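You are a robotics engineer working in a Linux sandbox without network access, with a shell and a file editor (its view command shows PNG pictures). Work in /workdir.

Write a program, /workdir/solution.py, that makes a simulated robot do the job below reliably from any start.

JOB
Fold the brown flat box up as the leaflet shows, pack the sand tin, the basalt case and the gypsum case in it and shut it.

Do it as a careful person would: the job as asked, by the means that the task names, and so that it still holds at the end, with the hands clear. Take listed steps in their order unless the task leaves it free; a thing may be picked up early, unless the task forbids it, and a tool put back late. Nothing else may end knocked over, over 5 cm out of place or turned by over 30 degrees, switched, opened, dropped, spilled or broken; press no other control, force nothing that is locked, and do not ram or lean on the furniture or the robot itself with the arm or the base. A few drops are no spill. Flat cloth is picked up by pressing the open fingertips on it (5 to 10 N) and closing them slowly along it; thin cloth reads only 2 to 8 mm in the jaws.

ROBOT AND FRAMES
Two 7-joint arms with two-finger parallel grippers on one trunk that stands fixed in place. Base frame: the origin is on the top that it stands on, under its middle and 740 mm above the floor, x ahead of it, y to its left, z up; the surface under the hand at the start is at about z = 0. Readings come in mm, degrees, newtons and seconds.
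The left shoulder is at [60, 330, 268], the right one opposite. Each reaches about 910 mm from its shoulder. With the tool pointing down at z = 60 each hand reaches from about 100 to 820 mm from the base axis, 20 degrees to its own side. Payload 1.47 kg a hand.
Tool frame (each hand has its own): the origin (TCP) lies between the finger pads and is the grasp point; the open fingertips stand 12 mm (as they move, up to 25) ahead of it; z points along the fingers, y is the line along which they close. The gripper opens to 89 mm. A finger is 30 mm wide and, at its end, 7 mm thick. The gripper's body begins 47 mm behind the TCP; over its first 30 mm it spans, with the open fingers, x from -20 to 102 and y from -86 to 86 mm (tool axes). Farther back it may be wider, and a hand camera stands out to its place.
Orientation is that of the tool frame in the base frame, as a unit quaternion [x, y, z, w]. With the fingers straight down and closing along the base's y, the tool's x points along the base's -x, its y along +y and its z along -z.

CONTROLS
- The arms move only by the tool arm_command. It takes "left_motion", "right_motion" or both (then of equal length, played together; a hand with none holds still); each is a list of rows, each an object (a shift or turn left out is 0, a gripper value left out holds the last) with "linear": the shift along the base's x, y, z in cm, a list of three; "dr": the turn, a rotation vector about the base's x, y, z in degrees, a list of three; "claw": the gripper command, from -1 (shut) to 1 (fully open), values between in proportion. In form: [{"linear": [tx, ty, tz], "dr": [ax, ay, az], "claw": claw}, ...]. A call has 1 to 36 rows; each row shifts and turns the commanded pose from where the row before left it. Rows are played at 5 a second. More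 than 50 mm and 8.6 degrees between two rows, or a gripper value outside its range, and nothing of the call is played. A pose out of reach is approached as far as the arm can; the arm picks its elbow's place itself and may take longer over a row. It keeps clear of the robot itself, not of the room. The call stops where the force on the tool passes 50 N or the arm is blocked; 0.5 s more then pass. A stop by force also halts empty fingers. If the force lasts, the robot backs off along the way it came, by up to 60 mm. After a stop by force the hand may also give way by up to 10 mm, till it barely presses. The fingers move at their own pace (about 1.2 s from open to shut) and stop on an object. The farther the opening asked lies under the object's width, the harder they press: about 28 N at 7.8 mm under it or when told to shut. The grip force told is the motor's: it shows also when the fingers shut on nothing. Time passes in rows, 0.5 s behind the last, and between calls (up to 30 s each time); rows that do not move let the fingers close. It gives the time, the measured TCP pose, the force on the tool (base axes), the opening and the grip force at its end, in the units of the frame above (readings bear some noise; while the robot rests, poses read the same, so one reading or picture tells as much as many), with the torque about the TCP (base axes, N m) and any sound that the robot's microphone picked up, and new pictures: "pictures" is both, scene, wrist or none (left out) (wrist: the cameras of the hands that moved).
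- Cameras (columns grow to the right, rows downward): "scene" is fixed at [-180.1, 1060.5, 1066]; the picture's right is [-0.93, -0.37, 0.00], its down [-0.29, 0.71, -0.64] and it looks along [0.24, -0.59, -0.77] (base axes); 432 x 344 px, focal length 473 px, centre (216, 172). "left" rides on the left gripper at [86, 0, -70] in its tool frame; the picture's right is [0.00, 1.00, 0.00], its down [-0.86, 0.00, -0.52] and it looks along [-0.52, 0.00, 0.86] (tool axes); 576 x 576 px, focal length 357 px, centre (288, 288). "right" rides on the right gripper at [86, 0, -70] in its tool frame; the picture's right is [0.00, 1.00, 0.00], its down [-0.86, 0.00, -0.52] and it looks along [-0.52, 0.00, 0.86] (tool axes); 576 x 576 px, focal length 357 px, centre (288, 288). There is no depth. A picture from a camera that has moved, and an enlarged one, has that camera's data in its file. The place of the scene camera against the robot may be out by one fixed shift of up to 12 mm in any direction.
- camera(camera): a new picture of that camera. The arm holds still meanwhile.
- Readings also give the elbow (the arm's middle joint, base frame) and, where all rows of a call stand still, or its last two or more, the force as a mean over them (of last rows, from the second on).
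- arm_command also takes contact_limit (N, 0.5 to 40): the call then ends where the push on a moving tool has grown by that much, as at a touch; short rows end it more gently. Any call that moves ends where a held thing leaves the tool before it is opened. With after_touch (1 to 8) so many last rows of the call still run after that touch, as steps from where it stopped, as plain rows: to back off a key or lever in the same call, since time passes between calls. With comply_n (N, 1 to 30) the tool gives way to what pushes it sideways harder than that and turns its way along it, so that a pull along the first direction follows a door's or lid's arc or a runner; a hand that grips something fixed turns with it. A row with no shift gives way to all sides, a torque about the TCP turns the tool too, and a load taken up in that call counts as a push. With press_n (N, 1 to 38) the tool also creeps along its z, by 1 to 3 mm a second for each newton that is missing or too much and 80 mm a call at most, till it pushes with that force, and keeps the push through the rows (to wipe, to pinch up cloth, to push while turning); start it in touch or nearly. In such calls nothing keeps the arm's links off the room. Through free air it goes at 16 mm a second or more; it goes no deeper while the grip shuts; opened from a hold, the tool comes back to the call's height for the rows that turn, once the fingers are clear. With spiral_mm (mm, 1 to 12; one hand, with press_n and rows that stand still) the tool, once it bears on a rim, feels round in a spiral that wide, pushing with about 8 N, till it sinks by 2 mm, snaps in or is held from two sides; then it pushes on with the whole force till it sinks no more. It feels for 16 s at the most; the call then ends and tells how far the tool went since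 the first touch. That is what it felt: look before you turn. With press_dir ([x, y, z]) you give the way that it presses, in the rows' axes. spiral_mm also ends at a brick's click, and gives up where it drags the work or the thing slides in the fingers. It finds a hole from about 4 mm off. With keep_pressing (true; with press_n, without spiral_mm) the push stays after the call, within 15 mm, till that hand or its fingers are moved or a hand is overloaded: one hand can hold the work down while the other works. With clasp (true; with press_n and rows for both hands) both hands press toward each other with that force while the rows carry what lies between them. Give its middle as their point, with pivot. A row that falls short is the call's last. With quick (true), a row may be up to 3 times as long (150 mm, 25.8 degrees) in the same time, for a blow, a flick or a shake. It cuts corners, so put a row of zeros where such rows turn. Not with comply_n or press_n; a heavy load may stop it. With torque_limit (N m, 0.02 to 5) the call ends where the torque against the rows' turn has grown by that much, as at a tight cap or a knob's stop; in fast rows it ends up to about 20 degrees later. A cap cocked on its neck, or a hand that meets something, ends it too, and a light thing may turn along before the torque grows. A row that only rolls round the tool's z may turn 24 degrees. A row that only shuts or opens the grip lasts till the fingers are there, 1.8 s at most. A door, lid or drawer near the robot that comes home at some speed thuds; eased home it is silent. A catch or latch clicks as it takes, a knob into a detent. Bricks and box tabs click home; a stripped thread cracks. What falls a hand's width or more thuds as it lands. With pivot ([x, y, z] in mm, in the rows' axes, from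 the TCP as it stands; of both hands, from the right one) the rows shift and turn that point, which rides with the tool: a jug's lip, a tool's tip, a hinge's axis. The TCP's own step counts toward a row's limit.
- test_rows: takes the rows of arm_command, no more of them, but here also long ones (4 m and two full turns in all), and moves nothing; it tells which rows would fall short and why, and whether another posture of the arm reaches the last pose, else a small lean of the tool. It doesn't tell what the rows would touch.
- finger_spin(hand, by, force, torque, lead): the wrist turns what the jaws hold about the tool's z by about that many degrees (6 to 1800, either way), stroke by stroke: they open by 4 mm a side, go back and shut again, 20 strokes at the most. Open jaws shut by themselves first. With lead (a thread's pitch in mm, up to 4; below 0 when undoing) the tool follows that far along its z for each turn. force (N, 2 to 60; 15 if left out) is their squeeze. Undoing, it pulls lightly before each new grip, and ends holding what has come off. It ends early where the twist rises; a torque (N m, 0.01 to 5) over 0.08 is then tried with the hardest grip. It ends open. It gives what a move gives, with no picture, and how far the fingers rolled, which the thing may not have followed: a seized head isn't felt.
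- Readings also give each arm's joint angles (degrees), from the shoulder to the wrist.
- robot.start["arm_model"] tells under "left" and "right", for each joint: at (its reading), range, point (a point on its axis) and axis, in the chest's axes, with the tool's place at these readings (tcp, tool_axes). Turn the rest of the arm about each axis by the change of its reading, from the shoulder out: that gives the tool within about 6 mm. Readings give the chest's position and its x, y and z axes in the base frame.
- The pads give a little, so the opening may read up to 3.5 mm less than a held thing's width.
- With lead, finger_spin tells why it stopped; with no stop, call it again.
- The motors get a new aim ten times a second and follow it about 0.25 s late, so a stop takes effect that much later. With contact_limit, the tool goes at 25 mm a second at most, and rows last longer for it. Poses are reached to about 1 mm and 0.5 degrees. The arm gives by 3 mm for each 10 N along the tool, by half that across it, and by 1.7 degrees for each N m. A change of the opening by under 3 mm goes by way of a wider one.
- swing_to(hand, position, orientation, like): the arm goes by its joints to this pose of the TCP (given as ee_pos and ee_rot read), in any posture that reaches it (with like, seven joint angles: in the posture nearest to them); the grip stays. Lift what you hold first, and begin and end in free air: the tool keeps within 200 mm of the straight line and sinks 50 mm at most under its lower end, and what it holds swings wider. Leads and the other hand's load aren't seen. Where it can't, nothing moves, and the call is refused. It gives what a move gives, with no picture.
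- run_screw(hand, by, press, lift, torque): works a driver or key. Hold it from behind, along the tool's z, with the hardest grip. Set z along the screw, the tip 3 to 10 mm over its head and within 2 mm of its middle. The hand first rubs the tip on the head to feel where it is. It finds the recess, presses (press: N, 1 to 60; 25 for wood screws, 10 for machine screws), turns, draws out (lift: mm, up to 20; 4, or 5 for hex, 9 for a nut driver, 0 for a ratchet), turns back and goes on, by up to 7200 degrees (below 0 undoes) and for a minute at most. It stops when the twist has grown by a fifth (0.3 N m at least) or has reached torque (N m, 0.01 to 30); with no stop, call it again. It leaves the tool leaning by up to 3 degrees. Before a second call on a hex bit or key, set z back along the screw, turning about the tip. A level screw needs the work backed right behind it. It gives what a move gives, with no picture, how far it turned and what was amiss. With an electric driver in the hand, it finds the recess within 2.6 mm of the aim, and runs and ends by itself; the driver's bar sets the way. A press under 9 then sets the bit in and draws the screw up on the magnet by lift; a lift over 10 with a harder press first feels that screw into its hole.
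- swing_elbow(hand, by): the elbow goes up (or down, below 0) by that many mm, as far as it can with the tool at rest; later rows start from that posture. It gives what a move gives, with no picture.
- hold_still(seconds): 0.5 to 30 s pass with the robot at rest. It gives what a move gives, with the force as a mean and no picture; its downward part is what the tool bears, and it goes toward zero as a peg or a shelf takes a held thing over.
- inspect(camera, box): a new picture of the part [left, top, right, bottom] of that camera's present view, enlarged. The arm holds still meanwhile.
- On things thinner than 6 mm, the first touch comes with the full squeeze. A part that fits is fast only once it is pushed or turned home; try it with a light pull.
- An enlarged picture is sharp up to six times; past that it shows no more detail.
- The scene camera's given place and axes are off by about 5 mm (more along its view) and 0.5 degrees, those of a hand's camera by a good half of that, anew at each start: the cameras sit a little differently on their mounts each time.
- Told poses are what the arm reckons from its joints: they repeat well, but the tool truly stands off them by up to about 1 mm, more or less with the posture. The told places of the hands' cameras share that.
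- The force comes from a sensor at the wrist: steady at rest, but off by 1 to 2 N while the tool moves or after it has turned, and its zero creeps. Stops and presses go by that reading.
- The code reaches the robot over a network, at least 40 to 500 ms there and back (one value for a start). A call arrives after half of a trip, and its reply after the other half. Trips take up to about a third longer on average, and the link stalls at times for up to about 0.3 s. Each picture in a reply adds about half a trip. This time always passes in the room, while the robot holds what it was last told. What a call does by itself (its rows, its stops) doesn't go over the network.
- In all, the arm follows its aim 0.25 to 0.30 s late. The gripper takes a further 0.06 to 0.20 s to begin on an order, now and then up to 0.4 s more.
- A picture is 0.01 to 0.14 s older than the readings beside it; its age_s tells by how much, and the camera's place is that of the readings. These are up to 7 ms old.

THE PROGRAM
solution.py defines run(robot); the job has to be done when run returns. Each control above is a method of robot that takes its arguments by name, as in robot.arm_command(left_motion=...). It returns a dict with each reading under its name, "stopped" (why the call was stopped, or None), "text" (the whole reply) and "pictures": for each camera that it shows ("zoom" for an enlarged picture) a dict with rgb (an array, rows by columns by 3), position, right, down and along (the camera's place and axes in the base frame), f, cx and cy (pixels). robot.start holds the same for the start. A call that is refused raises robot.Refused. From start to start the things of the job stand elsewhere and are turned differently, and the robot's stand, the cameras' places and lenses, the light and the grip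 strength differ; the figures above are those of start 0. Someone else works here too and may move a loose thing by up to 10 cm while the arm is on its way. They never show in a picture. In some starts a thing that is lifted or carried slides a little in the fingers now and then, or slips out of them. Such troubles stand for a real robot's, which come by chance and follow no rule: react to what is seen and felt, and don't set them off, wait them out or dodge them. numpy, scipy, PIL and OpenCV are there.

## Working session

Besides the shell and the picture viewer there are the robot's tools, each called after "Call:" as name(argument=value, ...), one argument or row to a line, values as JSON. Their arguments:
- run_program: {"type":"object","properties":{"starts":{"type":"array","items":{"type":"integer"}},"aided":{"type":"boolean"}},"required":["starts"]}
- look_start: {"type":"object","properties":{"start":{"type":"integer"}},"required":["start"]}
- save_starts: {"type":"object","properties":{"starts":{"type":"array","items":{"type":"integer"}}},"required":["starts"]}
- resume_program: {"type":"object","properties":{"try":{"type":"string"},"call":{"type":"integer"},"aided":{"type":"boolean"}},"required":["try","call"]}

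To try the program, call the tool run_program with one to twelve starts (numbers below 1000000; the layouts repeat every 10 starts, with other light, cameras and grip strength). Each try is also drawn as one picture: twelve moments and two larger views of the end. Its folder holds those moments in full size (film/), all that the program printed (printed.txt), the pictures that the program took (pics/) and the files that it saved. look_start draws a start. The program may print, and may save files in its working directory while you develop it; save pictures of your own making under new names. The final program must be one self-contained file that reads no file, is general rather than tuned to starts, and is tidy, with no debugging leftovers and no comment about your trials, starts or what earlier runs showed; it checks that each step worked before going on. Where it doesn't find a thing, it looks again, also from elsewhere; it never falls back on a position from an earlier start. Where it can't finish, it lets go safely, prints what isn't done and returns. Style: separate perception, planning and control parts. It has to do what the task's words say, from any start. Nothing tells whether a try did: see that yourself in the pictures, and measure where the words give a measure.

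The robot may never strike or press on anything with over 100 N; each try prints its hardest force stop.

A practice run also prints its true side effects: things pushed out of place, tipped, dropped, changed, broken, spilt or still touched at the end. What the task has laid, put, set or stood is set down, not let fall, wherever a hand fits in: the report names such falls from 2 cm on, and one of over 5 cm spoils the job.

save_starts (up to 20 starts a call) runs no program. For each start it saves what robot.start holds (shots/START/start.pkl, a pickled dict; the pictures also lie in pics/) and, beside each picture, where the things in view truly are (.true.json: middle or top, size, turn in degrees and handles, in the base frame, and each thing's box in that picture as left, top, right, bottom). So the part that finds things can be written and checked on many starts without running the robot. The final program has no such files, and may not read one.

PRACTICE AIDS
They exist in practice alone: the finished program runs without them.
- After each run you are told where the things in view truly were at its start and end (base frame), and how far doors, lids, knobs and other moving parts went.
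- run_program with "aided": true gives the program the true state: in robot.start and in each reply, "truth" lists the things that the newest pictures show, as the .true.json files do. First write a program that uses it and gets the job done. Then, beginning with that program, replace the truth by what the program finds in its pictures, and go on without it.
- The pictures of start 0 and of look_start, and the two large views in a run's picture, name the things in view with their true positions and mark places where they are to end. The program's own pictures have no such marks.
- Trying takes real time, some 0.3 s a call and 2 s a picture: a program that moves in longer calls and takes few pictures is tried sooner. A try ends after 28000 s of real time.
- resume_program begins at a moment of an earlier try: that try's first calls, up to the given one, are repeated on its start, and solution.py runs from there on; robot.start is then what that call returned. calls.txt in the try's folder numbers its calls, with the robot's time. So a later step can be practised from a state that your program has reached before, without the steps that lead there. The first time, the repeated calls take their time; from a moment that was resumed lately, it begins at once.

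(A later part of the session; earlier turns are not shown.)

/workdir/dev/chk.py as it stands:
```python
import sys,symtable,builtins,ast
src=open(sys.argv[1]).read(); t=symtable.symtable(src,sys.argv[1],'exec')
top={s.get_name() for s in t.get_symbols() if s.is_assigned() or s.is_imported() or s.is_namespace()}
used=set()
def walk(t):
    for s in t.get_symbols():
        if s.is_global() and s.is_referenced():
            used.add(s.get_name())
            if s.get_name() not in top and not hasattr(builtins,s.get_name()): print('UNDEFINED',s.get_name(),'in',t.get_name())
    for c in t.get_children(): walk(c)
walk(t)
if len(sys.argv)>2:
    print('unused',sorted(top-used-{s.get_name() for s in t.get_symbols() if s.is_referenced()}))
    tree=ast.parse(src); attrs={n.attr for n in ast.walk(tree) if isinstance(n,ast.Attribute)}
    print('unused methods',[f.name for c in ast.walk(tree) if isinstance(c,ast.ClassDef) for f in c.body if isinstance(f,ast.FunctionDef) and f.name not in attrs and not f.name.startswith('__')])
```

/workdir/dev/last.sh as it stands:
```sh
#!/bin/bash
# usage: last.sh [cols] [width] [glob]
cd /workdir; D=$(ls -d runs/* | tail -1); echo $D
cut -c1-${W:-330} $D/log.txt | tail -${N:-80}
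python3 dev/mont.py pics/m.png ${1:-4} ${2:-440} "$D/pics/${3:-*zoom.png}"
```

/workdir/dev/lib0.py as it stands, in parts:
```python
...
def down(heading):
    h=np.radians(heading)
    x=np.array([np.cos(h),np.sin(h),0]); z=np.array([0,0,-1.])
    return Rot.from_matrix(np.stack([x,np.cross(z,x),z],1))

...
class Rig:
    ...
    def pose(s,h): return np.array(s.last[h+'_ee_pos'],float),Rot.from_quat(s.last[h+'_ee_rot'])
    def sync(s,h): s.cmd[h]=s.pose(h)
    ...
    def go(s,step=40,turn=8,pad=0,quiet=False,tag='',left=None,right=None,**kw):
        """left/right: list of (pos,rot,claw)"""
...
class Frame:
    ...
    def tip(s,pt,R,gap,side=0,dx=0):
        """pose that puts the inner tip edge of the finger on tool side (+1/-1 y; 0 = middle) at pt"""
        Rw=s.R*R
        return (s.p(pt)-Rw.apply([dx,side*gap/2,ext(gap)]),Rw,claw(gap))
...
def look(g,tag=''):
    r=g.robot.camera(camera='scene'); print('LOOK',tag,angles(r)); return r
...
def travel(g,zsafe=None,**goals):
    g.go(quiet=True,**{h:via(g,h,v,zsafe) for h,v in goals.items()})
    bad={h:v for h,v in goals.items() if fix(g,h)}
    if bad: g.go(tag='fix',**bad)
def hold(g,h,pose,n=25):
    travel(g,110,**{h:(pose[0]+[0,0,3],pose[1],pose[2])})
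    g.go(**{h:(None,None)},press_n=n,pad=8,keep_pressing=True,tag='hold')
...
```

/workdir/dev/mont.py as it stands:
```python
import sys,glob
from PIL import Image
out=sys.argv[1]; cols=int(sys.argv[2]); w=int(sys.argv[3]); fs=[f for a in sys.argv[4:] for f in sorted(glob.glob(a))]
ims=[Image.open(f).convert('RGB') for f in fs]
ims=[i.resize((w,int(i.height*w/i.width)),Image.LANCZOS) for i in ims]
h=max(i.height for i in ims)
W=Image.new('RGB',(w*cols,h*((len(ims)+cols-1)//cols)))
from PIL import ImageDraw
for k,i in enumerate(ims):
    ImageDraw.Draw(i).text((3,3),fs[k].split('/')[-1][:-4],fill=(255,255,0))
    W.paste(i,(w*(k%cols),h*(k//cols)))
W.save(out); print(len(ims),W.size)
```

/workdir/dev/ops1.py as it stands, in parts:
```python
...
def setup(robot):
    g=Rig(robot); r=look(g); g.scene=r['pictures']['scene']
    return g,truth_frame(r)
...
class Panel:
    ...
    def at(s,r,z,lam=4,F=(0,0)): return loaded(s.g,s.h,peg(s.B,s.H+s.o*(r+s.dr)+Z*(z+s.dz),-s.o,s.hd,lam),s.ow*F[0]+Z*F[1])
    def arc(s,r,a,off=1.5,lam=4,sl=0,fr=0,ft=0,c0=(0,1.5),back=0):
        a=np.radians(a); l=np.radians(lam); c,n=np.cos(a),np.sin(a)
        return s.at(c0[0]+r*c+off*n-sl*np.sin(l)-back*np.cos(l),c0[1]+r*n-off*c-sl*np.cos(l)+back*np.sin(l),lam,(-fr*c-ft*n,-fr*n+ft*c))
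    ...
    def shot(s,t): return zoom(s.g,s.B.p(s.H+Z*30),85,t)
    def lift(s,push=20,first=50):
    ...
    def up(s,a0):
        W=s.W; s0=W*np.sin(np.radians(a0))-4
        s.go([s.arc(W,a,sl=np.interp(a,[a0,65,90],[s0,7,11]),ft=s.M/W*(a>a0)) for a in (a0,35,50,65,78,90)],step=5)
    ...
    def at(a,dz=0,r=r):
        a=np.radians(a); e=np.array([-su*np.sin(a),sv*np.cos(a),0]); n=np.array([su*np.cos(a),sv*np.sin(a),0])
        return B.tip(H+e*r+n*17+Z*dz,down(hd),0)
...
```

View /workdir/pics/m.png

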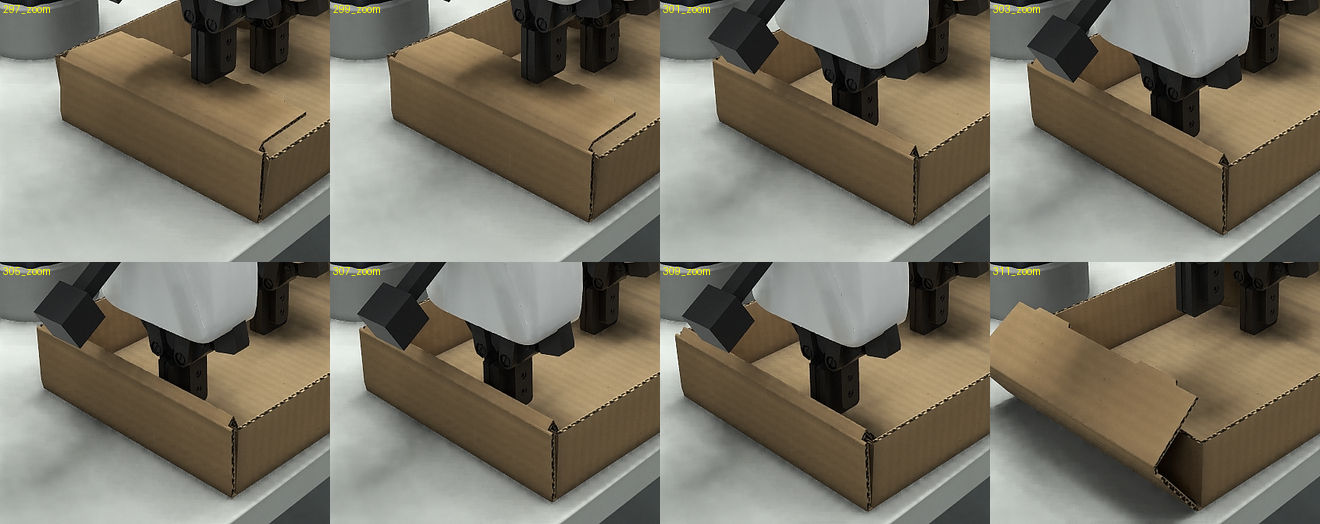

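```bash
cd /workdir && cat >> dev/ops1.py <<'EOF'
def nudge(g,h,B,su,v,hd,to=96):
    P=Panel(g,h,B,(su*91.5,v),(su,0),48,hd)
    travel(g,100,**{h:P.at(22,55,0)}); P.go([P.at(22,38,0),P.arc(37,to,lam=0,ft=1)],'nudge',step=4); P.go([P.at(12,38,0),P.at(12,70,0)],step=10); look(g)
EOF
cat > dev/e8.py <<'EOF'
def run(robot):
    g,B=setup(robot)
    g.go(left=(g.pose('left')[0]+Z*35,None),quiet=True); g.sync('left')
    hold(g,'left',B.tip([-25,62,3],down(90),0),32,z=0)
    nudge(g,'right',B,1,-70,0); nudge(g,'right',B,-1,-75,0)
    P=Panel(g,'right',B,(10,-146),(0,-1),50,-90)
    P.lift(18,50); P.shot('rest')
    P=Panel(g,'right',B,(10,-96.4),(0,-1),97,-90)
    P.up(9)
    c0=(-3.5,51)
    P.go([P.arc(r,a,off=4,ft=5,c0=c0,lam=0,back=b) for r,a,b in ((38,115,0),(38,135,0),(38,145,0),(42,155,2),(42,165,10))],'roll',step=2.5); P.shot(165)
    P.go([P.arc(r,a,off=4,ft=5,c0=c0,lam=0,back=b) for r,a,b in ((42,175,20),(33,185,30),(33,200,30))],'roll',step=2.5); P.shot(200)
    for aa in ((215,230),(240,250),(260,),(267,),(274,),(282,)):
        P.go([P.arc(33,a,off=4,ft=9,c0=c0,lam=0,back=30) for a in aa],'roll',step=2.5); P.shot(aa[-1])
    P.go([P.at(-60,18,0),P.at(-60,80,0)],step=10); P.shot('end')
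EOF
cat dev/lib0.py dev/ops1.py dev/e8.py > solution.py; python3 dev/chk.py solution.py
```

```text
(no output)
```

Call:
resume_program(
  try="028_start51",
  call=226,
  aided=true,
)

```text
start 51: the program ran to its end; ended at 559 s after 40 calls; force stops 0; side effects: post box is still touched; picture: runs/032_start51/film.png
truly, at the start (base frame, mm): brown flat box middle [97.0, 167.0, 2.0], turned 4.0 degrees; sand tin middle [22.0, -116.0, 10.0], turned -17.0 degrees; brown flat box inside top [97.0, 169.0, 3.0], turned 4.0 degrees; basalt case middle [232.0, -152.0, 10.0], turned 60.0 degrees; gypsum case middle [121.0, -150.0, 10.0], turned 87.0 degrees; brown flat box right side middle [213.0, 176.0, 2.0], turned to 0.0 degrees (shut 90.0, open 0.0); brown flat box right back ear middle [204.0, 295.0, 2.0], turned to 0.0 degrees (shut 90.0, open 0.0); brown flat box right front ear middle [221.0, 53.0, 2.0], turned to -0.0 degrees (shut 90.0, open 0.0); brown flat box right lid wing middle [185.0, 414.0, 2.0], turned to 0.0 degrees (shut 90.0, open 0.0); brown flat box back wall middle [88.0, 288.0, 2.0], turned to -0.0 degrees (shut 90.0, open 0.0); brown flat box inner wall middle [110.0, -7.0, 2.0], turned to 0.0 degrees (shut 90.0, open 0.0); brown flat box front wall middle [106.0, 47.0, 2.0], turned to -0.0 degrees (shut 90.0, open 0.0); brown flat box wall top middle [108.0, 19.0, 2.0], turned to -0.0 degrees (shut 90.0, open 0.0)
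truly, at the end (base frame, mm): brown flat box middle [215.0, 11.0, 1.0], turned -1.0 degrees; sand tin middle [-100.0, -180.0, 10.0], turned 75.0 degrees; brown flat box inside top [215.0, 13.0, 3.0], turned -1.0 degrees; brown flat box left back ear middle [151.0, 106.0, 26.0], turned to 88.4 degrees (shut 90.0, open 0.0); brown flat box back wall middle [217.0, 132.0, 2.0], turned to 0.3 degrees (shut 90.0, open 0.0); brown flat box inner wall middle [213.0, -94.0, 60.0], turned to 35.3 degrees (shut 90.0, open 0.0); brown flat box left side middle [123.0, 13.0, 26.0], turned to 88.8 degrees (shut 90.0, open 0.0); brown flat box right back ear middle [282.0, 104.0, 26.0], turned to 89.5 degrees (shut 90.0, open 0.0); brown flat box wall top middle [212.0, -114.0, 43.0], turned to 56.1 degrees (shut 90.0, open 0.0); brown flat box right front ear middle [276.0, -84.0, 27.0], turned to 87.5 degrees (shut 90.0, open 0.0); brown flat box front wall middle [213.0, -100.0, 21.0], turned to 51.6 degrees (shut 90.0, open 0.0); brown flat box right side middle [307.0, 10.0, 26.0], turned to 87.9 degrees (shut 90.0, open 0.0); brown flat box lid middle [219.0, 248.0, 2.0], turned to -0.3 degrees (shut 90.0, open 0.0); brown flat box left lid wing middle [113.0, 253.0, 2.0], turned to 0.2 degrees (shut 90.0, open 0.0); brown flat box right lid wing middle [324.0, 249.0, 2.0], turned to 0.3 degrees (shut 90.0, open 0.0); brown flat box lid flap middle [220.0, 359.0, 2.0], turned to 0.2 degrees (shut 90.0, open 0.0)
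truly, parts that move: brown flat box right side turns from 90 (shut) to 0 (open) degrees: 0 at the start, 0 to 91.9 on the way, 87.9 at the end; brown flat box right back ear turns from 90 (shut) to 0 (open) degrees: 0 at the start, 0 to 89.6 on the way, 89.5 at the end; brown flat box right front ear turns from 90 (shut) to 0 (open) degrees: -0 at the start, -0 to 90.1 on the way, 87.5 at the end; brown flat box right lid wing turns from 90 (shut) to 0 (open) degrees: 0 at the start, 0 to 0.4 on the way, 0.3 at the end; brown flat box back wall turns from 90 (shut) to 0 (open) degrees: -0 at the start, -0 to 0.5 on the way, 0.3 at the end; brown flat box inner wall turns from 90 (shut) to 0 (open) degrees: 0 at the start, 0 to 63.9 on the way, 35.3 at the end; brown flat box front wall turns from 90 (shut) to 0 (open) degrees: -0 at the start, -0.1 to 90.5 on the way, 51.6 at the end; brown flat box wall top turns from 90 (shut) to 0 (open) degrees: -0 at the start, -0.1 to 97.5 on the way, 56.1 at the end
```

```bash
cd /workdir && dev/last.sh 5 300 2>&1 | head -60; tail -3 runs/032*/calls.txt | tr '\n' ';'
```

```text
runs/032_start51
LOOK  LBE=88.5 LFE=89.6 LS=82.4 RBE=89.6 RFE=87.7 RS=80.2 box=([213,14,2.0],-1,0)
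[489] fix l p=[187.8,76.5,29.9] e=[-0.9,0.2,-0.5] F=[-0.7,0.3,0.3] g=0.0
[493] hold l p=[187.8,76.2,26.9] e=[2.4,-8.7,12.5] F=[-3.2,-1.2,33.3] g=0.0
[500] nudge r p=[317.6,-56.8,62.4] e=[1.8,0.5,-0.2] F=[3.3,0.7,0.6] g=0.0
LOOK  RS=87.9 box=([212,17,1.0],-1,0)
[509] nudge r p=[106.3,-60.5,62.0] e=[-1.9,-0.7,-0.8] F=[-4.2,1.0,-1.1] g=0.0
LOOK  LS=88.8 box=([214,17,1.0],-1,0)
dz -0.06 dr -1.63
[523] lift r p=[222.1,-176.5,63.7] e=[0.0,-1.4,2.0] F=[-0.4,-10.4,7.6] g=0.0
ZOOM rest IW=14.5 WT=5.3 box=([214,18,1.0],0,0)
[541] roll r p=[222.4,-44.8,89.2] e=[0.7,0.2,1.1] F=[-0.3,-0.6,1.3] g=0.0
ZOOM 165 FW=90.5 IW=34.8 RFE=90.1 WT=43.2 box=([214,18,1.0],0,0)
[544] roll r p=[222.4,-31.7,68.3] e=[0.7,2.1,3.1] F=[1.5,1.2,3.6] g=0.0
ZOOM 200 WT=75.0 box=([214,18,1.0],0,0)
[547] roll r p=[222.6,-42.1,52.1] e=[1.7,3.1,3.9] F=[-0.3,3.9,5.0] g=0.0
ZOOM 230 FW=88.5 IW=48.1 LS=90.0 RS=90.0 WT=97.5 box=([214,18,1.0],0,0)
[550] roll r p=[222.3,-47.7,48.1] e=[1.6,7.0,6.0] F=[-1.2,11.1,5.0] g=0.0
ZOOM 250 IW=61.3 box=([214,18,1.0],0,0)
[551] roll r p=[222.6,-49.1,48.3] e=[1.9,10.8,7.8] F=[-1.5,16.3,6.0] g=0.0
ZOOM 260 box=([214,17,1.0],0,0)
[553] roll r p=[222.6,-51.1,48.2] e=[1.9,12.5,8.2] F=[-2.9,18.9,4.9] g=0.0
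ZOOM 267 box=([215,15,1.0],0,0)
[554] roll r p=[223.1,-53.7,48.8] e=[2.3,13.6,8.8] F=[-2.5,21.1,4.0] g=0.0
ZOOM 274 IW=63.3 WT=96.0 box=([215,13,1.0],-1,0)
[556] roll r p=[223.6,-56.9,50.0] e=[2.7,14.5,9.3] F=[-2.4,22.9,6.0] g=0.0
ZOOM 282 box=([215,10,1.0],-1,0)
ZOOM end FW=51.6 IW=35.3 LS=88.8 RFE=87.5 RS=87.9 WT=56.1 box=([215,11,1.0],-1,0)
10 (1500, 476)
264 555.6 s inspect;265 558.7 s arm_command;266 558.9 s inspect;
```

```bash
cd /workdir && ls && ls dev runs | head -100 && cat dev/lib0.py
```

```text
dev
dump.py
pics
runs
shots
solution.py
start0
util.py
dev:
chk.py
e1.py
e2.py
e3.py
e4.py
e5.py
e6.py
e7.py
e8.py
fitc.py
last.sh
lib0.py
mont.py
ops0.py
ops1.py

runs:
002_start2
003_start3
004_start1
006_start51
007_start51
008_start51
009_start51
010_start51
011_start51
012_start51
013_start51
014_start51
015_start51
016_start51
017_start51
018_start51
019_start51
020_start51
021_start51
022_start51
023_start51
024_start51
025_start51
026_start51
027_start51
028_start51
029_start51
030_start51
031_start51
032_start51
import time
import numpy as np
from scipy.spatial.transform import Rotation as Rot

_log=open('log.txt','a')
def print(*a):
    _log.write(' '.join(map(str,a))+'\n'); _log.flush()
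def down(heading):
    h=np.radians(heading)
    x=np.array([np.cos(h),np.sin(h),0]); z=np.array([0,0,-1.])
    return Rot.from_matrix(np.stack([x,np.cross(z,x),z],1))

def notes(r):
    return [l for l in r['text'].split('\n') if not l.startswith(('t:','left_','right_','chest ','stops so far','left joints allow','right joints allow'))]
class Rig:
    def __init__(s,robot):
        s.robot=robot; s.last=robot.start
        if 'left_ee_pos' not in s.last: s.last=robot.hold_still(seconds=0.5)
        s.cmd={}
        for h in ('left','right'): s.sync(h)
    def pose(s,h): return np.array(s.last[h+'_ee_pos'],float),Rot.from_quat(s.last[h+'_ee_rot'])
    def sync(s,h): s.cmd[h]=s.pose(h)
    def show(s,h,tag=''):
        r=s.last
        if getattr(s,'brief',1):
            print(f"[{r['t']:.0f}] {tag} {h[0]} p={r[h+'_ee_pos']} e={np.round(r[h+'_ee_pos']-s.cmd[h][0],1).tolist()} F={r[h+'_force']} g={r[h+'_finger_gap']}".replace(', ',',')); return
        print(f"[{r['t']:.1f}] {tag} {h} p={r[h+'_ee_pos']} cmd={np.round(s.cmd[h][0],1).tolist()} dR={np.degrees((s.pose(h)[1]*s.cmd[h][1].inv()).magnitude()):.1f} F={r[h+'_force']} M={r[h+'_moment']} gap={r[h+'_finger_gap']} q={np.round(r[h+'_joint angles']).astype(int).tolist()}")
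    def go(s,step=40,turn=8,pad=0,quiet=False,tag='',left=None,right=None,**kw):
        """left/right: list of (pos,rot,claw)"""
        paths={h:(p if isinstance(p,list) else [p]) for h,p in (('left',left),('right',right)) if p is not None}
        rows={h:[] for h in paths}; cur={h:s.cmd[h] for h in paths}
        for k in range(max(map(len,paths.values()))):
            seg={}
            for h,p in paths.items():
                w=p[min(k,len(p)-1)]
                P=cur[h][0] if w[0] is None else np.array(w[0],float); R=cur[h][1] if w[1] is None else w[1]
                seg[h]=(P-cur[h][0],(R*cur[h][1].inv()).as_rotvec(degrees=True),w[2] if len(w)>2 else None); cur[h]=(P,R)
            n=max(1,int(np.ceil(max(max(np.linalg.norm(d)/step,np.linalg.norm(r)/turn) for d,r,_ in seg.values())-1e-6)))
            for h,(d,r,c) in seg.items():
                row={'linear':(d/n/10).tolist(),'dr':(r/n).tolist()}
                if c is not None: row['claw']=float(c)
                rows[h]+=[row]*n
        for h in rows: rows[h]+=[{'linear':[0,0,0]}]*pad
        N=len(next(iter(rows.values())))
        for i in range(0,N,36):
            k=dict(kw)
            if i+36<N: k.pop('pictures',None)
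            s.last=s.robot.arm_command(**{h+'_motion':rows[h][i:i+36] for h in rows},**k)
            s.notes=notes(s.last)
            if s.notes and 'as much as was asked' not in s.notes[0]: print('   NOTE',s.notes)
            if s.last['stopped']: break
        for h in rows:
            s.cmd[h]=cur[h]
            if not quiet: s.show(h,tag)
            if s.last['stopped'] or 'press_n' in kw: s.sync(h)
        return s.last
SEEN={}
def angles(r):
    out={}
    for t in r.get('truth') or []:
        if 'now' in t:
            if abs(t['now']-SEEN.get(t['name'],0))>1.2: SEEN[t['name']]=t['now']; out[''.join(w[0] for w in t['name'][15:].split()).upper()]=t['now']
        elif t['name']=='brown flat box': out['box']=(t['centre'],t['yaw'],t['tilt'])
    return ' '.join(f'{k}={v}' for k,v in sorted(out.items())).replace('.0,',',').replace(', ',',')
def ext(gap): return float(np.interp(gap,[0,11,22,33,44,56,67,78,89],[24.4,25.1,25.2,24.8,23.7,21.8,19.3,16,12]))
def claw(gap): return gap/44.5-1
class Frame:
    def __init__(s,c,yaw): s.c=np.array([c[0],c[1],0.]); s.yaw=yaw; s.R=Rot.from_euler('z',yaw,degrees=True)
    def p(s,*a): return s.c+s.R.apply(np.array(a,float).ravel())
    def inv(s,P): return s.R.inv().apply(np.array(P)-s.c)
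    def tip(s,pt,R,gap,side=0,dx=0):
        """pose that puts the inner tip edge of the finger on tool side (+1/-1 y; 0 = middle) at pt"""
        Rw=s.R*R
        return (s.p(pt)-Rw.apply([dx,side*gap/2,ext(gap)]),Rw,claw(gap))
def lean(R,toward,deg):
    """lean the hand's top toward the horizontal direction"""
    t=np.array([toward[0],toward[1],0.]); t/=np.linalg.norm(t)
    return Rot.from_rotvec(np.cross([0,0,1],t)*deg,degrees=True)*R
PIV={'left side':(-91.5,0),'right side':(91.5,0),'front wall':(0,-96.4),'back wall':(0,96.4)}
def truth_frame(r):
    T={t['name']:t for t in r['truth']}
    b=T['brown flat box']
    ys=[b['yaw']]; 
    for n,off in (('left side',90),('right side',-90),('front wall',180),('back wall',0)):
        t=T.get('brown flat box '+n)
        if t:
            a=np.degrees(np.arctan2(t['axis'][1],t['axis'][0]))-off
            ys.append(b['yaw']+(a-b['yaw']+180)%360-180)
    return Frame(b['centre'],np.mean(ys))
def look(g,tag=''):
    r=g.robot.camera(camera='scene'); print('LOOK',tag,angles(r)); return r
def zoom(g,P,half,tag=''):
    pic=g.scene
    d=np.array(P)-pic['position']; z=d@pic['along']
    u=pic['cx']+pic['f']*(d@pic['right'])/z; v=pic['cy']+pic['f']*(d@pic['down'])/z; h=half*pic['f']/z
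    r=g.robot.inspect(camera='scene',box=[max(0,int(u-h*1.25)),max(0,int(v-h)),min(432,int(u+h*1.25)),min(344,int(v+h))])
    print('ZOOM',tag,angles(r)); return r
SH={'left':np.array([60,330.]),'right':np.array([60,-330.])}
def wrap(a): return (a+180)%360-180
def split(R):
    """R = tilt * down(heading)"""
    z=R.apply([0,0,1]); ax=np.cross([0,0,-1],z); n=np.linalg.norm(ax)
    tv=ax/n*np.arctan2(n,-z[2]) if n>1e-9 else np.zeros(3)
    x=Rot.from_rotvec(-tv).apply(R.apply([1,0,0]))
    return tv,np.degrees(np.arctan2(x[1],x[0]))
def azim(h,p): return np.degrees(np.arctan2(p[1]-SH[h][1],p[0]-SH[h][0]))
def via(g,h,goal,zsafe=None,start=None):
    p0,R0=start or g.cmd[h]; p1,R1=np.array(goal[0],float),goal[1]; c=goal[2] if len(goal)>2 else None
    t0,h0=split(R0); t1,h1=split(R1)
    a0,a1=azim(h,p0),azim(h,p1)
    h0=a0+wrap(h0-a0); h1=a1+wrap(h1-a1)
    q0=p0.copy(); q1=p1.copy(); out=[]
    if zsafe is not None:
        q0[2]=max(p0[2],zsafe); q1[2]=max(p1[2],zsafe)
    out.append((q0,R0))
    for s in (.25,.5,.75,1):
        out.append((q0+(q1-q0)*s,Rot.from_rotvec(t0+(t1-t0)*s)*down(h0+(h1-h0)*s),c))
    out.append((p1,R1,c))
    return out
def fix(g,h):
    if np.linalg.norm(g.pose(h)[0]-g.cmd[h][0])>2.0: g.sync(h); return True
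def travel(g,zsafe=None,**goals):
    g.go(quiet=True,**{h:via(g,h,v,zsafe) for h,v in goals.items()})
    bad={h:v for h,v in goals.items() if fix(g,h)}
    if bad: g.go(tag='fix',**bad)
def hold(g,h,pose,n=25):
    travel(g,110,**{h:(pose[0]+[0,0,3],pose[1],pose[2])})
    g.go(**{h:(None,None)},press_n=n,pad=8,keep_pressing=True,tag='hold')
def rise(g,h,dz=30):
    g.go(**{h:(g.cmd[h][0]+[0,0,dz],None)},quiet=True); g.sync(h)
def drag(g,h,B,B2,pt,hd,n=20):
    hold(g,h,B.tip([pt[0],pt[1],3],down(hd),89),n)
    g.go(**{h:B2.tip([pt[0],pt[1],3],down(hd),89)},step=8,turn=2,pad=1,press_n=n,tag='drag')
    rise(g,h)
```

```bash
cd /workdir && cat dev/ops1.py && cat dev/e8.py && cat dev/last.sh && cat util.py
```

```text
Z=np.array([0,0,1.])
import pickle
MODEL={'left': {'at': [37.43, -18.78, -15.97, 132.85, -5.63, 65.36, -155.4], 'range': [[-175.0, 175.0], [-116.0, 118.0], [-175.0, 175.0], [-3.0, 181.0], [-175.0, 175.0], [-95.0, 178.0], [-175.0, 175.0]], 'point': [[60.0, 330.0, 0.0], [60.0, 330.0, 0.0], [-14.9, 387.3, 277.4], [31.8, 369.7, 293.7], [347.3, 233.6, 221.0], [347.3, 233.6, 221.0], [416.4, 202.0, 124.0]], 'axis': [[0.0, 0.0, -1.0], [0.6078, 0.7941, 0.0], [0.2556, -0.1956, -0.9468], [0.3775, 0.9218, -0.0886], [-0.8264, 0.3785, 0.4169], [0.4166, 0.9091, 0.0005], [-0.0003, -0.0005, 1.0]], 'slides': [False, False, False, False, False, False, False], 'tcp': [416.4, 202.1, -25.8], 'tool_axes': [[-1.0, 0.0003, -0.0003], [0.0003, 1.0, 0.0005], [0.0003, 0.0005, -1.0]]}, 'right': {'at': [51.5, -18.83, -14.23, 122.33, -4.56, 76.04, -140.81], 'range': [[-175.0, 175.0], [-116.0, 118.0], [-175.0, 175.0], [-3.0, 181.0], [-175.0, 175.0], [-95.0, 178.0], [-175.0, 175.0]], 'point': [[60.0, -330.0, 0.0], [60.0, -330.0, 0.0], [1.1, -404.0, 277.4], [41.2, -374.3, 293.8], [317.5, -157.7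, 285.9], [317.5, -157.7, 285.9], [376.2, -109.6, 188.9]], 'axis': [[0.0, 0.0, 1.0], [-0.7827, 0.6224, 0.0], [-0.2009, -0.2526, 0.9465], [-0.6138, 0.7855, 0.0793], [0.7525, 0.6125, -0.2418], [-0.6308, 0.7759, 0.0022], [-0.0019, 0.0013, -1.0]], 'slides': [False, False, False, False, False, False, False], 'tcp': [376.0, -109.4, 39.1], 'tool_axes': [[-1.0, 0.0014, 0.0019], [0.0014, 1.0, 0.0013], [-0.0019, 0.0013, -1.0]]}}
def fk(h,q):
    m=MODEL[h]; R=np.eye(3); t=np.zeros(3); P=[];A=[]
    for qi,a0,p,a in zip(q,m['at'],m['point'],m['axis']):
        p=np.array(p);a=np.array(a); P.append(R@p+t); A.append(R@a)
        r=Rot.from_rotvec(a*np.radians(qi-a0)).as_matrix()
        t=t+R@(p-r@p); R=R@r
    return np.array(P),np.array(A),R@np.array(m['tcp'])+t,R@np.array(m['tool_axes'][2])
def comp(g,h):
    P,A,tcp,z=fk(h,g.last[h+'_joint angles']); J=np.cross(A,tcp+24*z-P)
    return J.T@np.diag([.2,.9,1.5,1.2,5,2.7,3])@J/1e6+0.074*np.eye(3)+0.173*np.outer(z,z)
def loaded(g,h,pose,F):
    """F: force that the hand applies"""
    return (pose[0]+comp(g,h)@np.array(F,float),)+tuple(pose[1:])
def setup(robot):
    g=Rig(robot); r=look(g); g.scene=r['pictures']['scene']
    return g,truth_frame(r)
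def elbow(g,h):
    e=np.array(g.last[h+'_elbow'])[:2]-SH[h]; t=g.pose(h)[0][:2]-SH[h]; t/=np.linalg.norm(t)
    if abs(e[0]*t[1]-e[1]*t[0])>50:
        g.last=g.robot.swing_elbow(hand=h,by=300); g.sync(h); print('elbow',np.round(g.last[h+'_joint angles']))
def hold(g,h,pose,n=30,z=110):
    travel(g,z,**{h:(pose[0]+[0,0,3],pose[1],pose[2])})
    g.go(**{h:[(pose[0]-Z,pose[1]),]},step=1.5,quiet=True)
    g.go(**{h:loaded(g,h,pose,-n*Z)},step=2,tag='hold',quiet=n<20)
def unhold(g,h,dz=30):
    p,R=g.pose(h); g.go(**{h:[(p+Z,None),(p+Z*dz,None)]},step=15,quiet=True)
def drag2(g,B,B2,pts,n=15):
    P=lambda F,h,z=3:F.tip([pts[h][0],pts[h][1],z],down(pts[h][2]),0)
    travel(g,110,**{h:P(B,h,6) for h in pts})
    g.go(**{h:P(B,h,2) for h in pts},step=1.5,quiet=True)
    path={}
    for h in pts:
        d=P(B2,h)[0]-P(B,h)[0]; d/=np.linalg.norm(d)+1e-9
        path[h]=[loaded(g,h,P(B,h),-n*Z*k/3) for k in (1,2,3)]+[loaded(g,h,P(Frame(B.c+(B2.c-B.c)*s,B.yaw+(B2.yaw-B.yaw)*s),h),n*(0.38*d-Z)) for s in np.linspace(0,1,6)]
    g.go(**path,step=10,pad=1,tag='drag')
    for h in pts: unhold(g,h)
    return truth_frame(look(g))
def peg(B,pt,push,hd,lam=0):
    """closed jaws with the leading bottom edge at pt"""
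    d=np.array([push[0],push[1],0.]); R=lean(down(hd),-d,lam)
    x,y=R.apply([1,0,0]),R.apply([0,1,0])
    lead=15*x*np.sign(x@d) if abs(x@d)>abs(y@d) else 6.5*y*np.sign(y@d)
    return B.tip(np.array(pt)-lead,R,0)
class Panel:
    def __init__(s,g,h,B,hinge,out,W,hd,M=250):
        s.g,s.h,s.B,s.W,s.hd,s.M=g,h,B,W,hd,M
        s.o=np.array([out[0],out[1],0.]); s.H=np.array([hinge[0],hinge[1],0.]); s.ow=B.R.apply(s.o); s.dr=s.dz=0
    def at(s,r,z,lam=4,F=(0,0)): return loaded(s.g,s.h,peg(s.B,s.H+s.o*(r+s.dr)+Z*(z+s.dz),-s.o,s.hd,lam),s.ow*F[0]+Z*F[1])
    def arc(s,r,a,off=1.5,lam=4,sl=0,fr=0,ft=0,c0=(0,1.5),back=0):
        a=np.radians(a); l=np.radians(lam); c,n=np.cos(a),np.sin(a)
        return s.at(c0[0]+r*c+off*n-sl*np.sin(l)-back*np.cos(l),c0[1]+r*n-off*c-sl*np.cos(l)+back*np.sin(l),lam,(-fr*c-ft*n,-fr*n+ft*c))
    def go(s,path,tag=None,**kw): return s.g.go(**{s.h:path},tag=tag,quiet=not tag,**kw)
    def shot(s,t): return zoom(s.g,s.B.p(s.H+Z*30),85,t)
    def lift(s,push=20,first=50):
        g,h,W=s.g,s.h,s.W; z0=30*np.sin(np.radians(1))
        travel(g,110,**{h:s.at(W+6,12,1)}); s.go(s.at(W+6,2.5,1),step=4)
        s.go(s.at(W+6,-1.2,1),step=1.2)
        s.dz=g.pose(h)[0][2]-s.at(0,z0,1)[0][2]
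        oh='left' if h=='right' else 'right'; held=g.cmd[oh]
        s.go([s.at(W+5,z0+.1,1),s.arc(W,0,1,1),s.arc(W,0,1,1,fr=push*.6)],step=2.5,**{oh:[held,held,loaded(g,oh,held,s.ow*push/2)]})
        s.dr=s.ow@(g.pose(h)[0]-s.at(W,0,1)[0]); print('dz',round(s.dz,2),'dr',round(s.dr,2))
        s.go([s.arc(W,0,1,1,fr=push*.8)]+[s.arc(W,a,1,1,fr=push,ft=s.M/W*min(1,a/14)) for a in np.array([0,.06,.14,.24,.36,.48,.61,.74,.87,1])*first],'lift')
        s.go([s.arc(W,first*.8,1,1,fr=push/4),s.arc(W,first*.6,1,1),s.arc(W+4,first*0.4,1,1),s.at(W+4,4)],step=5,**{oh:held})
    def up(s,a0):
        W=s.W; s0=W*np.sin(np.radians(a0))-4
        s.go([s.arc(W,a,sl=np.interp(a,[a0,65,90],[s0,7,11]),ft=s.M/W*(a>a0)) for a in (a0,35,50,65,78,90)],step=5)
    def over(s,final,dwell,extra=3):
        rad=s.W-11
        s.go([s.arc(rad,a,ft=s.M/rad+extra*np.clip((a-130)/15,0,1)) for a in np.linspace(100,final,6)],'over',step=5)
        s.g.last=s.g.robot.hold_still(seconds=dwell); s.shot('over')
        s.go([s.arc(rad+4,a) for a in np.linspace(final,95,4)]+[s.at(12,s.W),s.at(12,s.W+25)],step=8); fix(s.g,s.h)
        return truth_frame(look(s.g))
def drag(g,h,B,to,pt,hd,n=9,step=5):
    for k in range(3):
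        P=B.tip([pt[0],pt[1],3],down(hd),0); d=np.array([to[0],to[1],0])-B.c
        if np.linalg.norm(d)<8: break
        hold(g,h,P,n,z=70)
        g.go(**{h:loaded(g,h,(P[0]+d*1.25,P[1]),n*(.38*d/np.linalg.norm(d)-Z))},step=step,quiet=True)
        unhold(g,h); B=truth_frame(g.robot.camera(camera='scene')); print('dragged',B.c,round(B.yaw,1))
    return B
def fold_ear(g,h,B,su,sv,hd,final,r=33,z=20):
    H=np.array([su*91.5,-92.5 if sv<0 else 94,z])
    def at(a,dz=0,r=r):
        a=np.radians(a); e=np.array([-su*np.sin(a),sv*np.cos(a),0]); n=np.array([su*np.cos(a),sv*np.sin(a),0])
        return B.tip(H+e*r+n*17+Z*dz,down(hd),0)
    travel(g,100,**{h:at(-42,35)}); g.go(**{h:at(-42)},step=5,quiet=True)
    g.go(**{h:[at(a) for a in np.linspace(-15,final,14)]},step=10,pad=1,tag='ear'); zoom(g,B.p(H),70,'ear')
    g.go(**{h:[at(a) for a in np.linspace(final,75,6)]+[at(75,45)]},step=20,quiet=True)
    return truth_frame(look(g))
def nominal(h,p,R):
    a=azim(h,p); hd=split(R)[1]; r=np.linalg.norm(np.array(p)[:2]-SH[h]); s=1 if h=='right' else -1
    j2=np.interp(r,[180,360,500,700],[-35,-20,10,60]); j4=np.interp(r,[180,360,500,700],[175,140,110,55])
    return [s*a,j2,0,j4,0,180-j2-j4,s*wrap(a-hd)]
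def swing(g,h,p,R):
    g.last=g.robot.swing_to(hand=h,position=list(map(float,p)),orientation=R.as_quat().tolist(),like=list(map(float,nominal(h,p,R)))); g.sync(h); print('swing',g.last['t'],np.round(g.last[h+'_joint angles']),notes(g.last))
def nudge(g,h,B,su,v,hd,to=96):
    P=Panel(g,h,B,(su*91.5,v),(su,0),48,hd)
    travel(g,100,**{h:P.at(22,55,0)}); P.go([P.at(22,38,0),P.arc(37,to,lam=0,ft=1)],'nudge',step=4); P.go([P.at(12,38,0),P.at(12,70,0)],step=10); look(g)
def run(robot):
    g,B=setup(robot)
    g.go(left=(g.pose('left')[0]+Z*35,None),quiet=True); g.sync('left')
    hold(g,'left',B.tip([-25,62,3],down(90),0),32,z=0)
    nudge(g,'right',B,1,-70,0); nudge(g,'right',B,-1,-75,0)
    P=Panel(g,'right',B,(10,-146),(0,-1),50,-90)
    P.lift(18,50); P.shot('rest')
    P=Panel(g,'right',B,(10,-96.4),(0,-1),97,-90)
    P.up(9)
    c0=(-3.5,51)
    P.go([P.arc(r,a,off=4,ft=5,c0=c0,lam=0,back=b) for r,a,b in ((38,115,0),(38,135,0),(38,145,0),(42,155,2),(42,165,10))],'roll',step=2.5); P.shot(165)
    P.go([P.arc(r,a,off=4,ft=5,c0=c0,lam=0,back=b) for r,a,b in ((42,175,20),(33,185,30),(33,200,30))],'roll',step=2.5); P.shot(200)
    for aa in ((215,230),(240,250),(260,),(267,),(274,),(282,)):
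        P.go([P.arc(33,a,off=4,ft=9,c0=c0,lam=0,back=30) for a in aa],'roll',step=2.5); P.shot(aa[-1])
    P.go([P.at(-60,18,0),P.at(-60,80,0)],step=10); P.shot('end')
#!/bin/bash
# usage: last.sh [cols] [width] [glob]
cd /workdir; D=$(ls -d runs/* | tail -1); echo $D
cut -c1-${W:-330} $D/log.txt | tail -${N:-80}
python3 dev/mont.py pics/m.png ${1:-4} ${2:-440} "$D/pics/${3:-*zoom.png}"
import json,pickle,glob,numpy as np,cv2
from PIL import Image
def load_pic(png):
    d=json.load(open(png[:-4]+'.json')); d['rgb']=np.array(Image.open(png).convert('RGB')); return d
def project(pic,P):
    P=np.asarray(P,float)-np.array(pic['position'])
    z=P@np.array(pic['along'])
    z=np.where(z<1,np.nan,z)
    return np.stack([pic['cx']+pic['f']*(P@np.array(pic['right']))/z,pic['cy']+pic['f']*(P@np.array(pic['down']))/z],-1)
def ortho(pic,xr,yr,step,z=0):
    xs=np.arange(xr[1],xr[0],-step); ys=np.arange(yr[1],yr[0],-step)
    X,Y=np.meshgrid(xs,ys,indexing='ij')
    uv=np.nan_to_num(project(pic,np.stack([X,Y,np.full_like(X,z)],-1)),nan=-10).astype(np.float32)-0.5
    return cv2.remap(np.asarray(pic['rgb']),uv[...,0],uv[...,1],cv2.INTER_LINEAR)
```

View /workdir/runs/032_start51/pics/m.png

```text
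The path /workdir/runs/032_start51/pics/m.png does not exist. Please provide a valid path.
```

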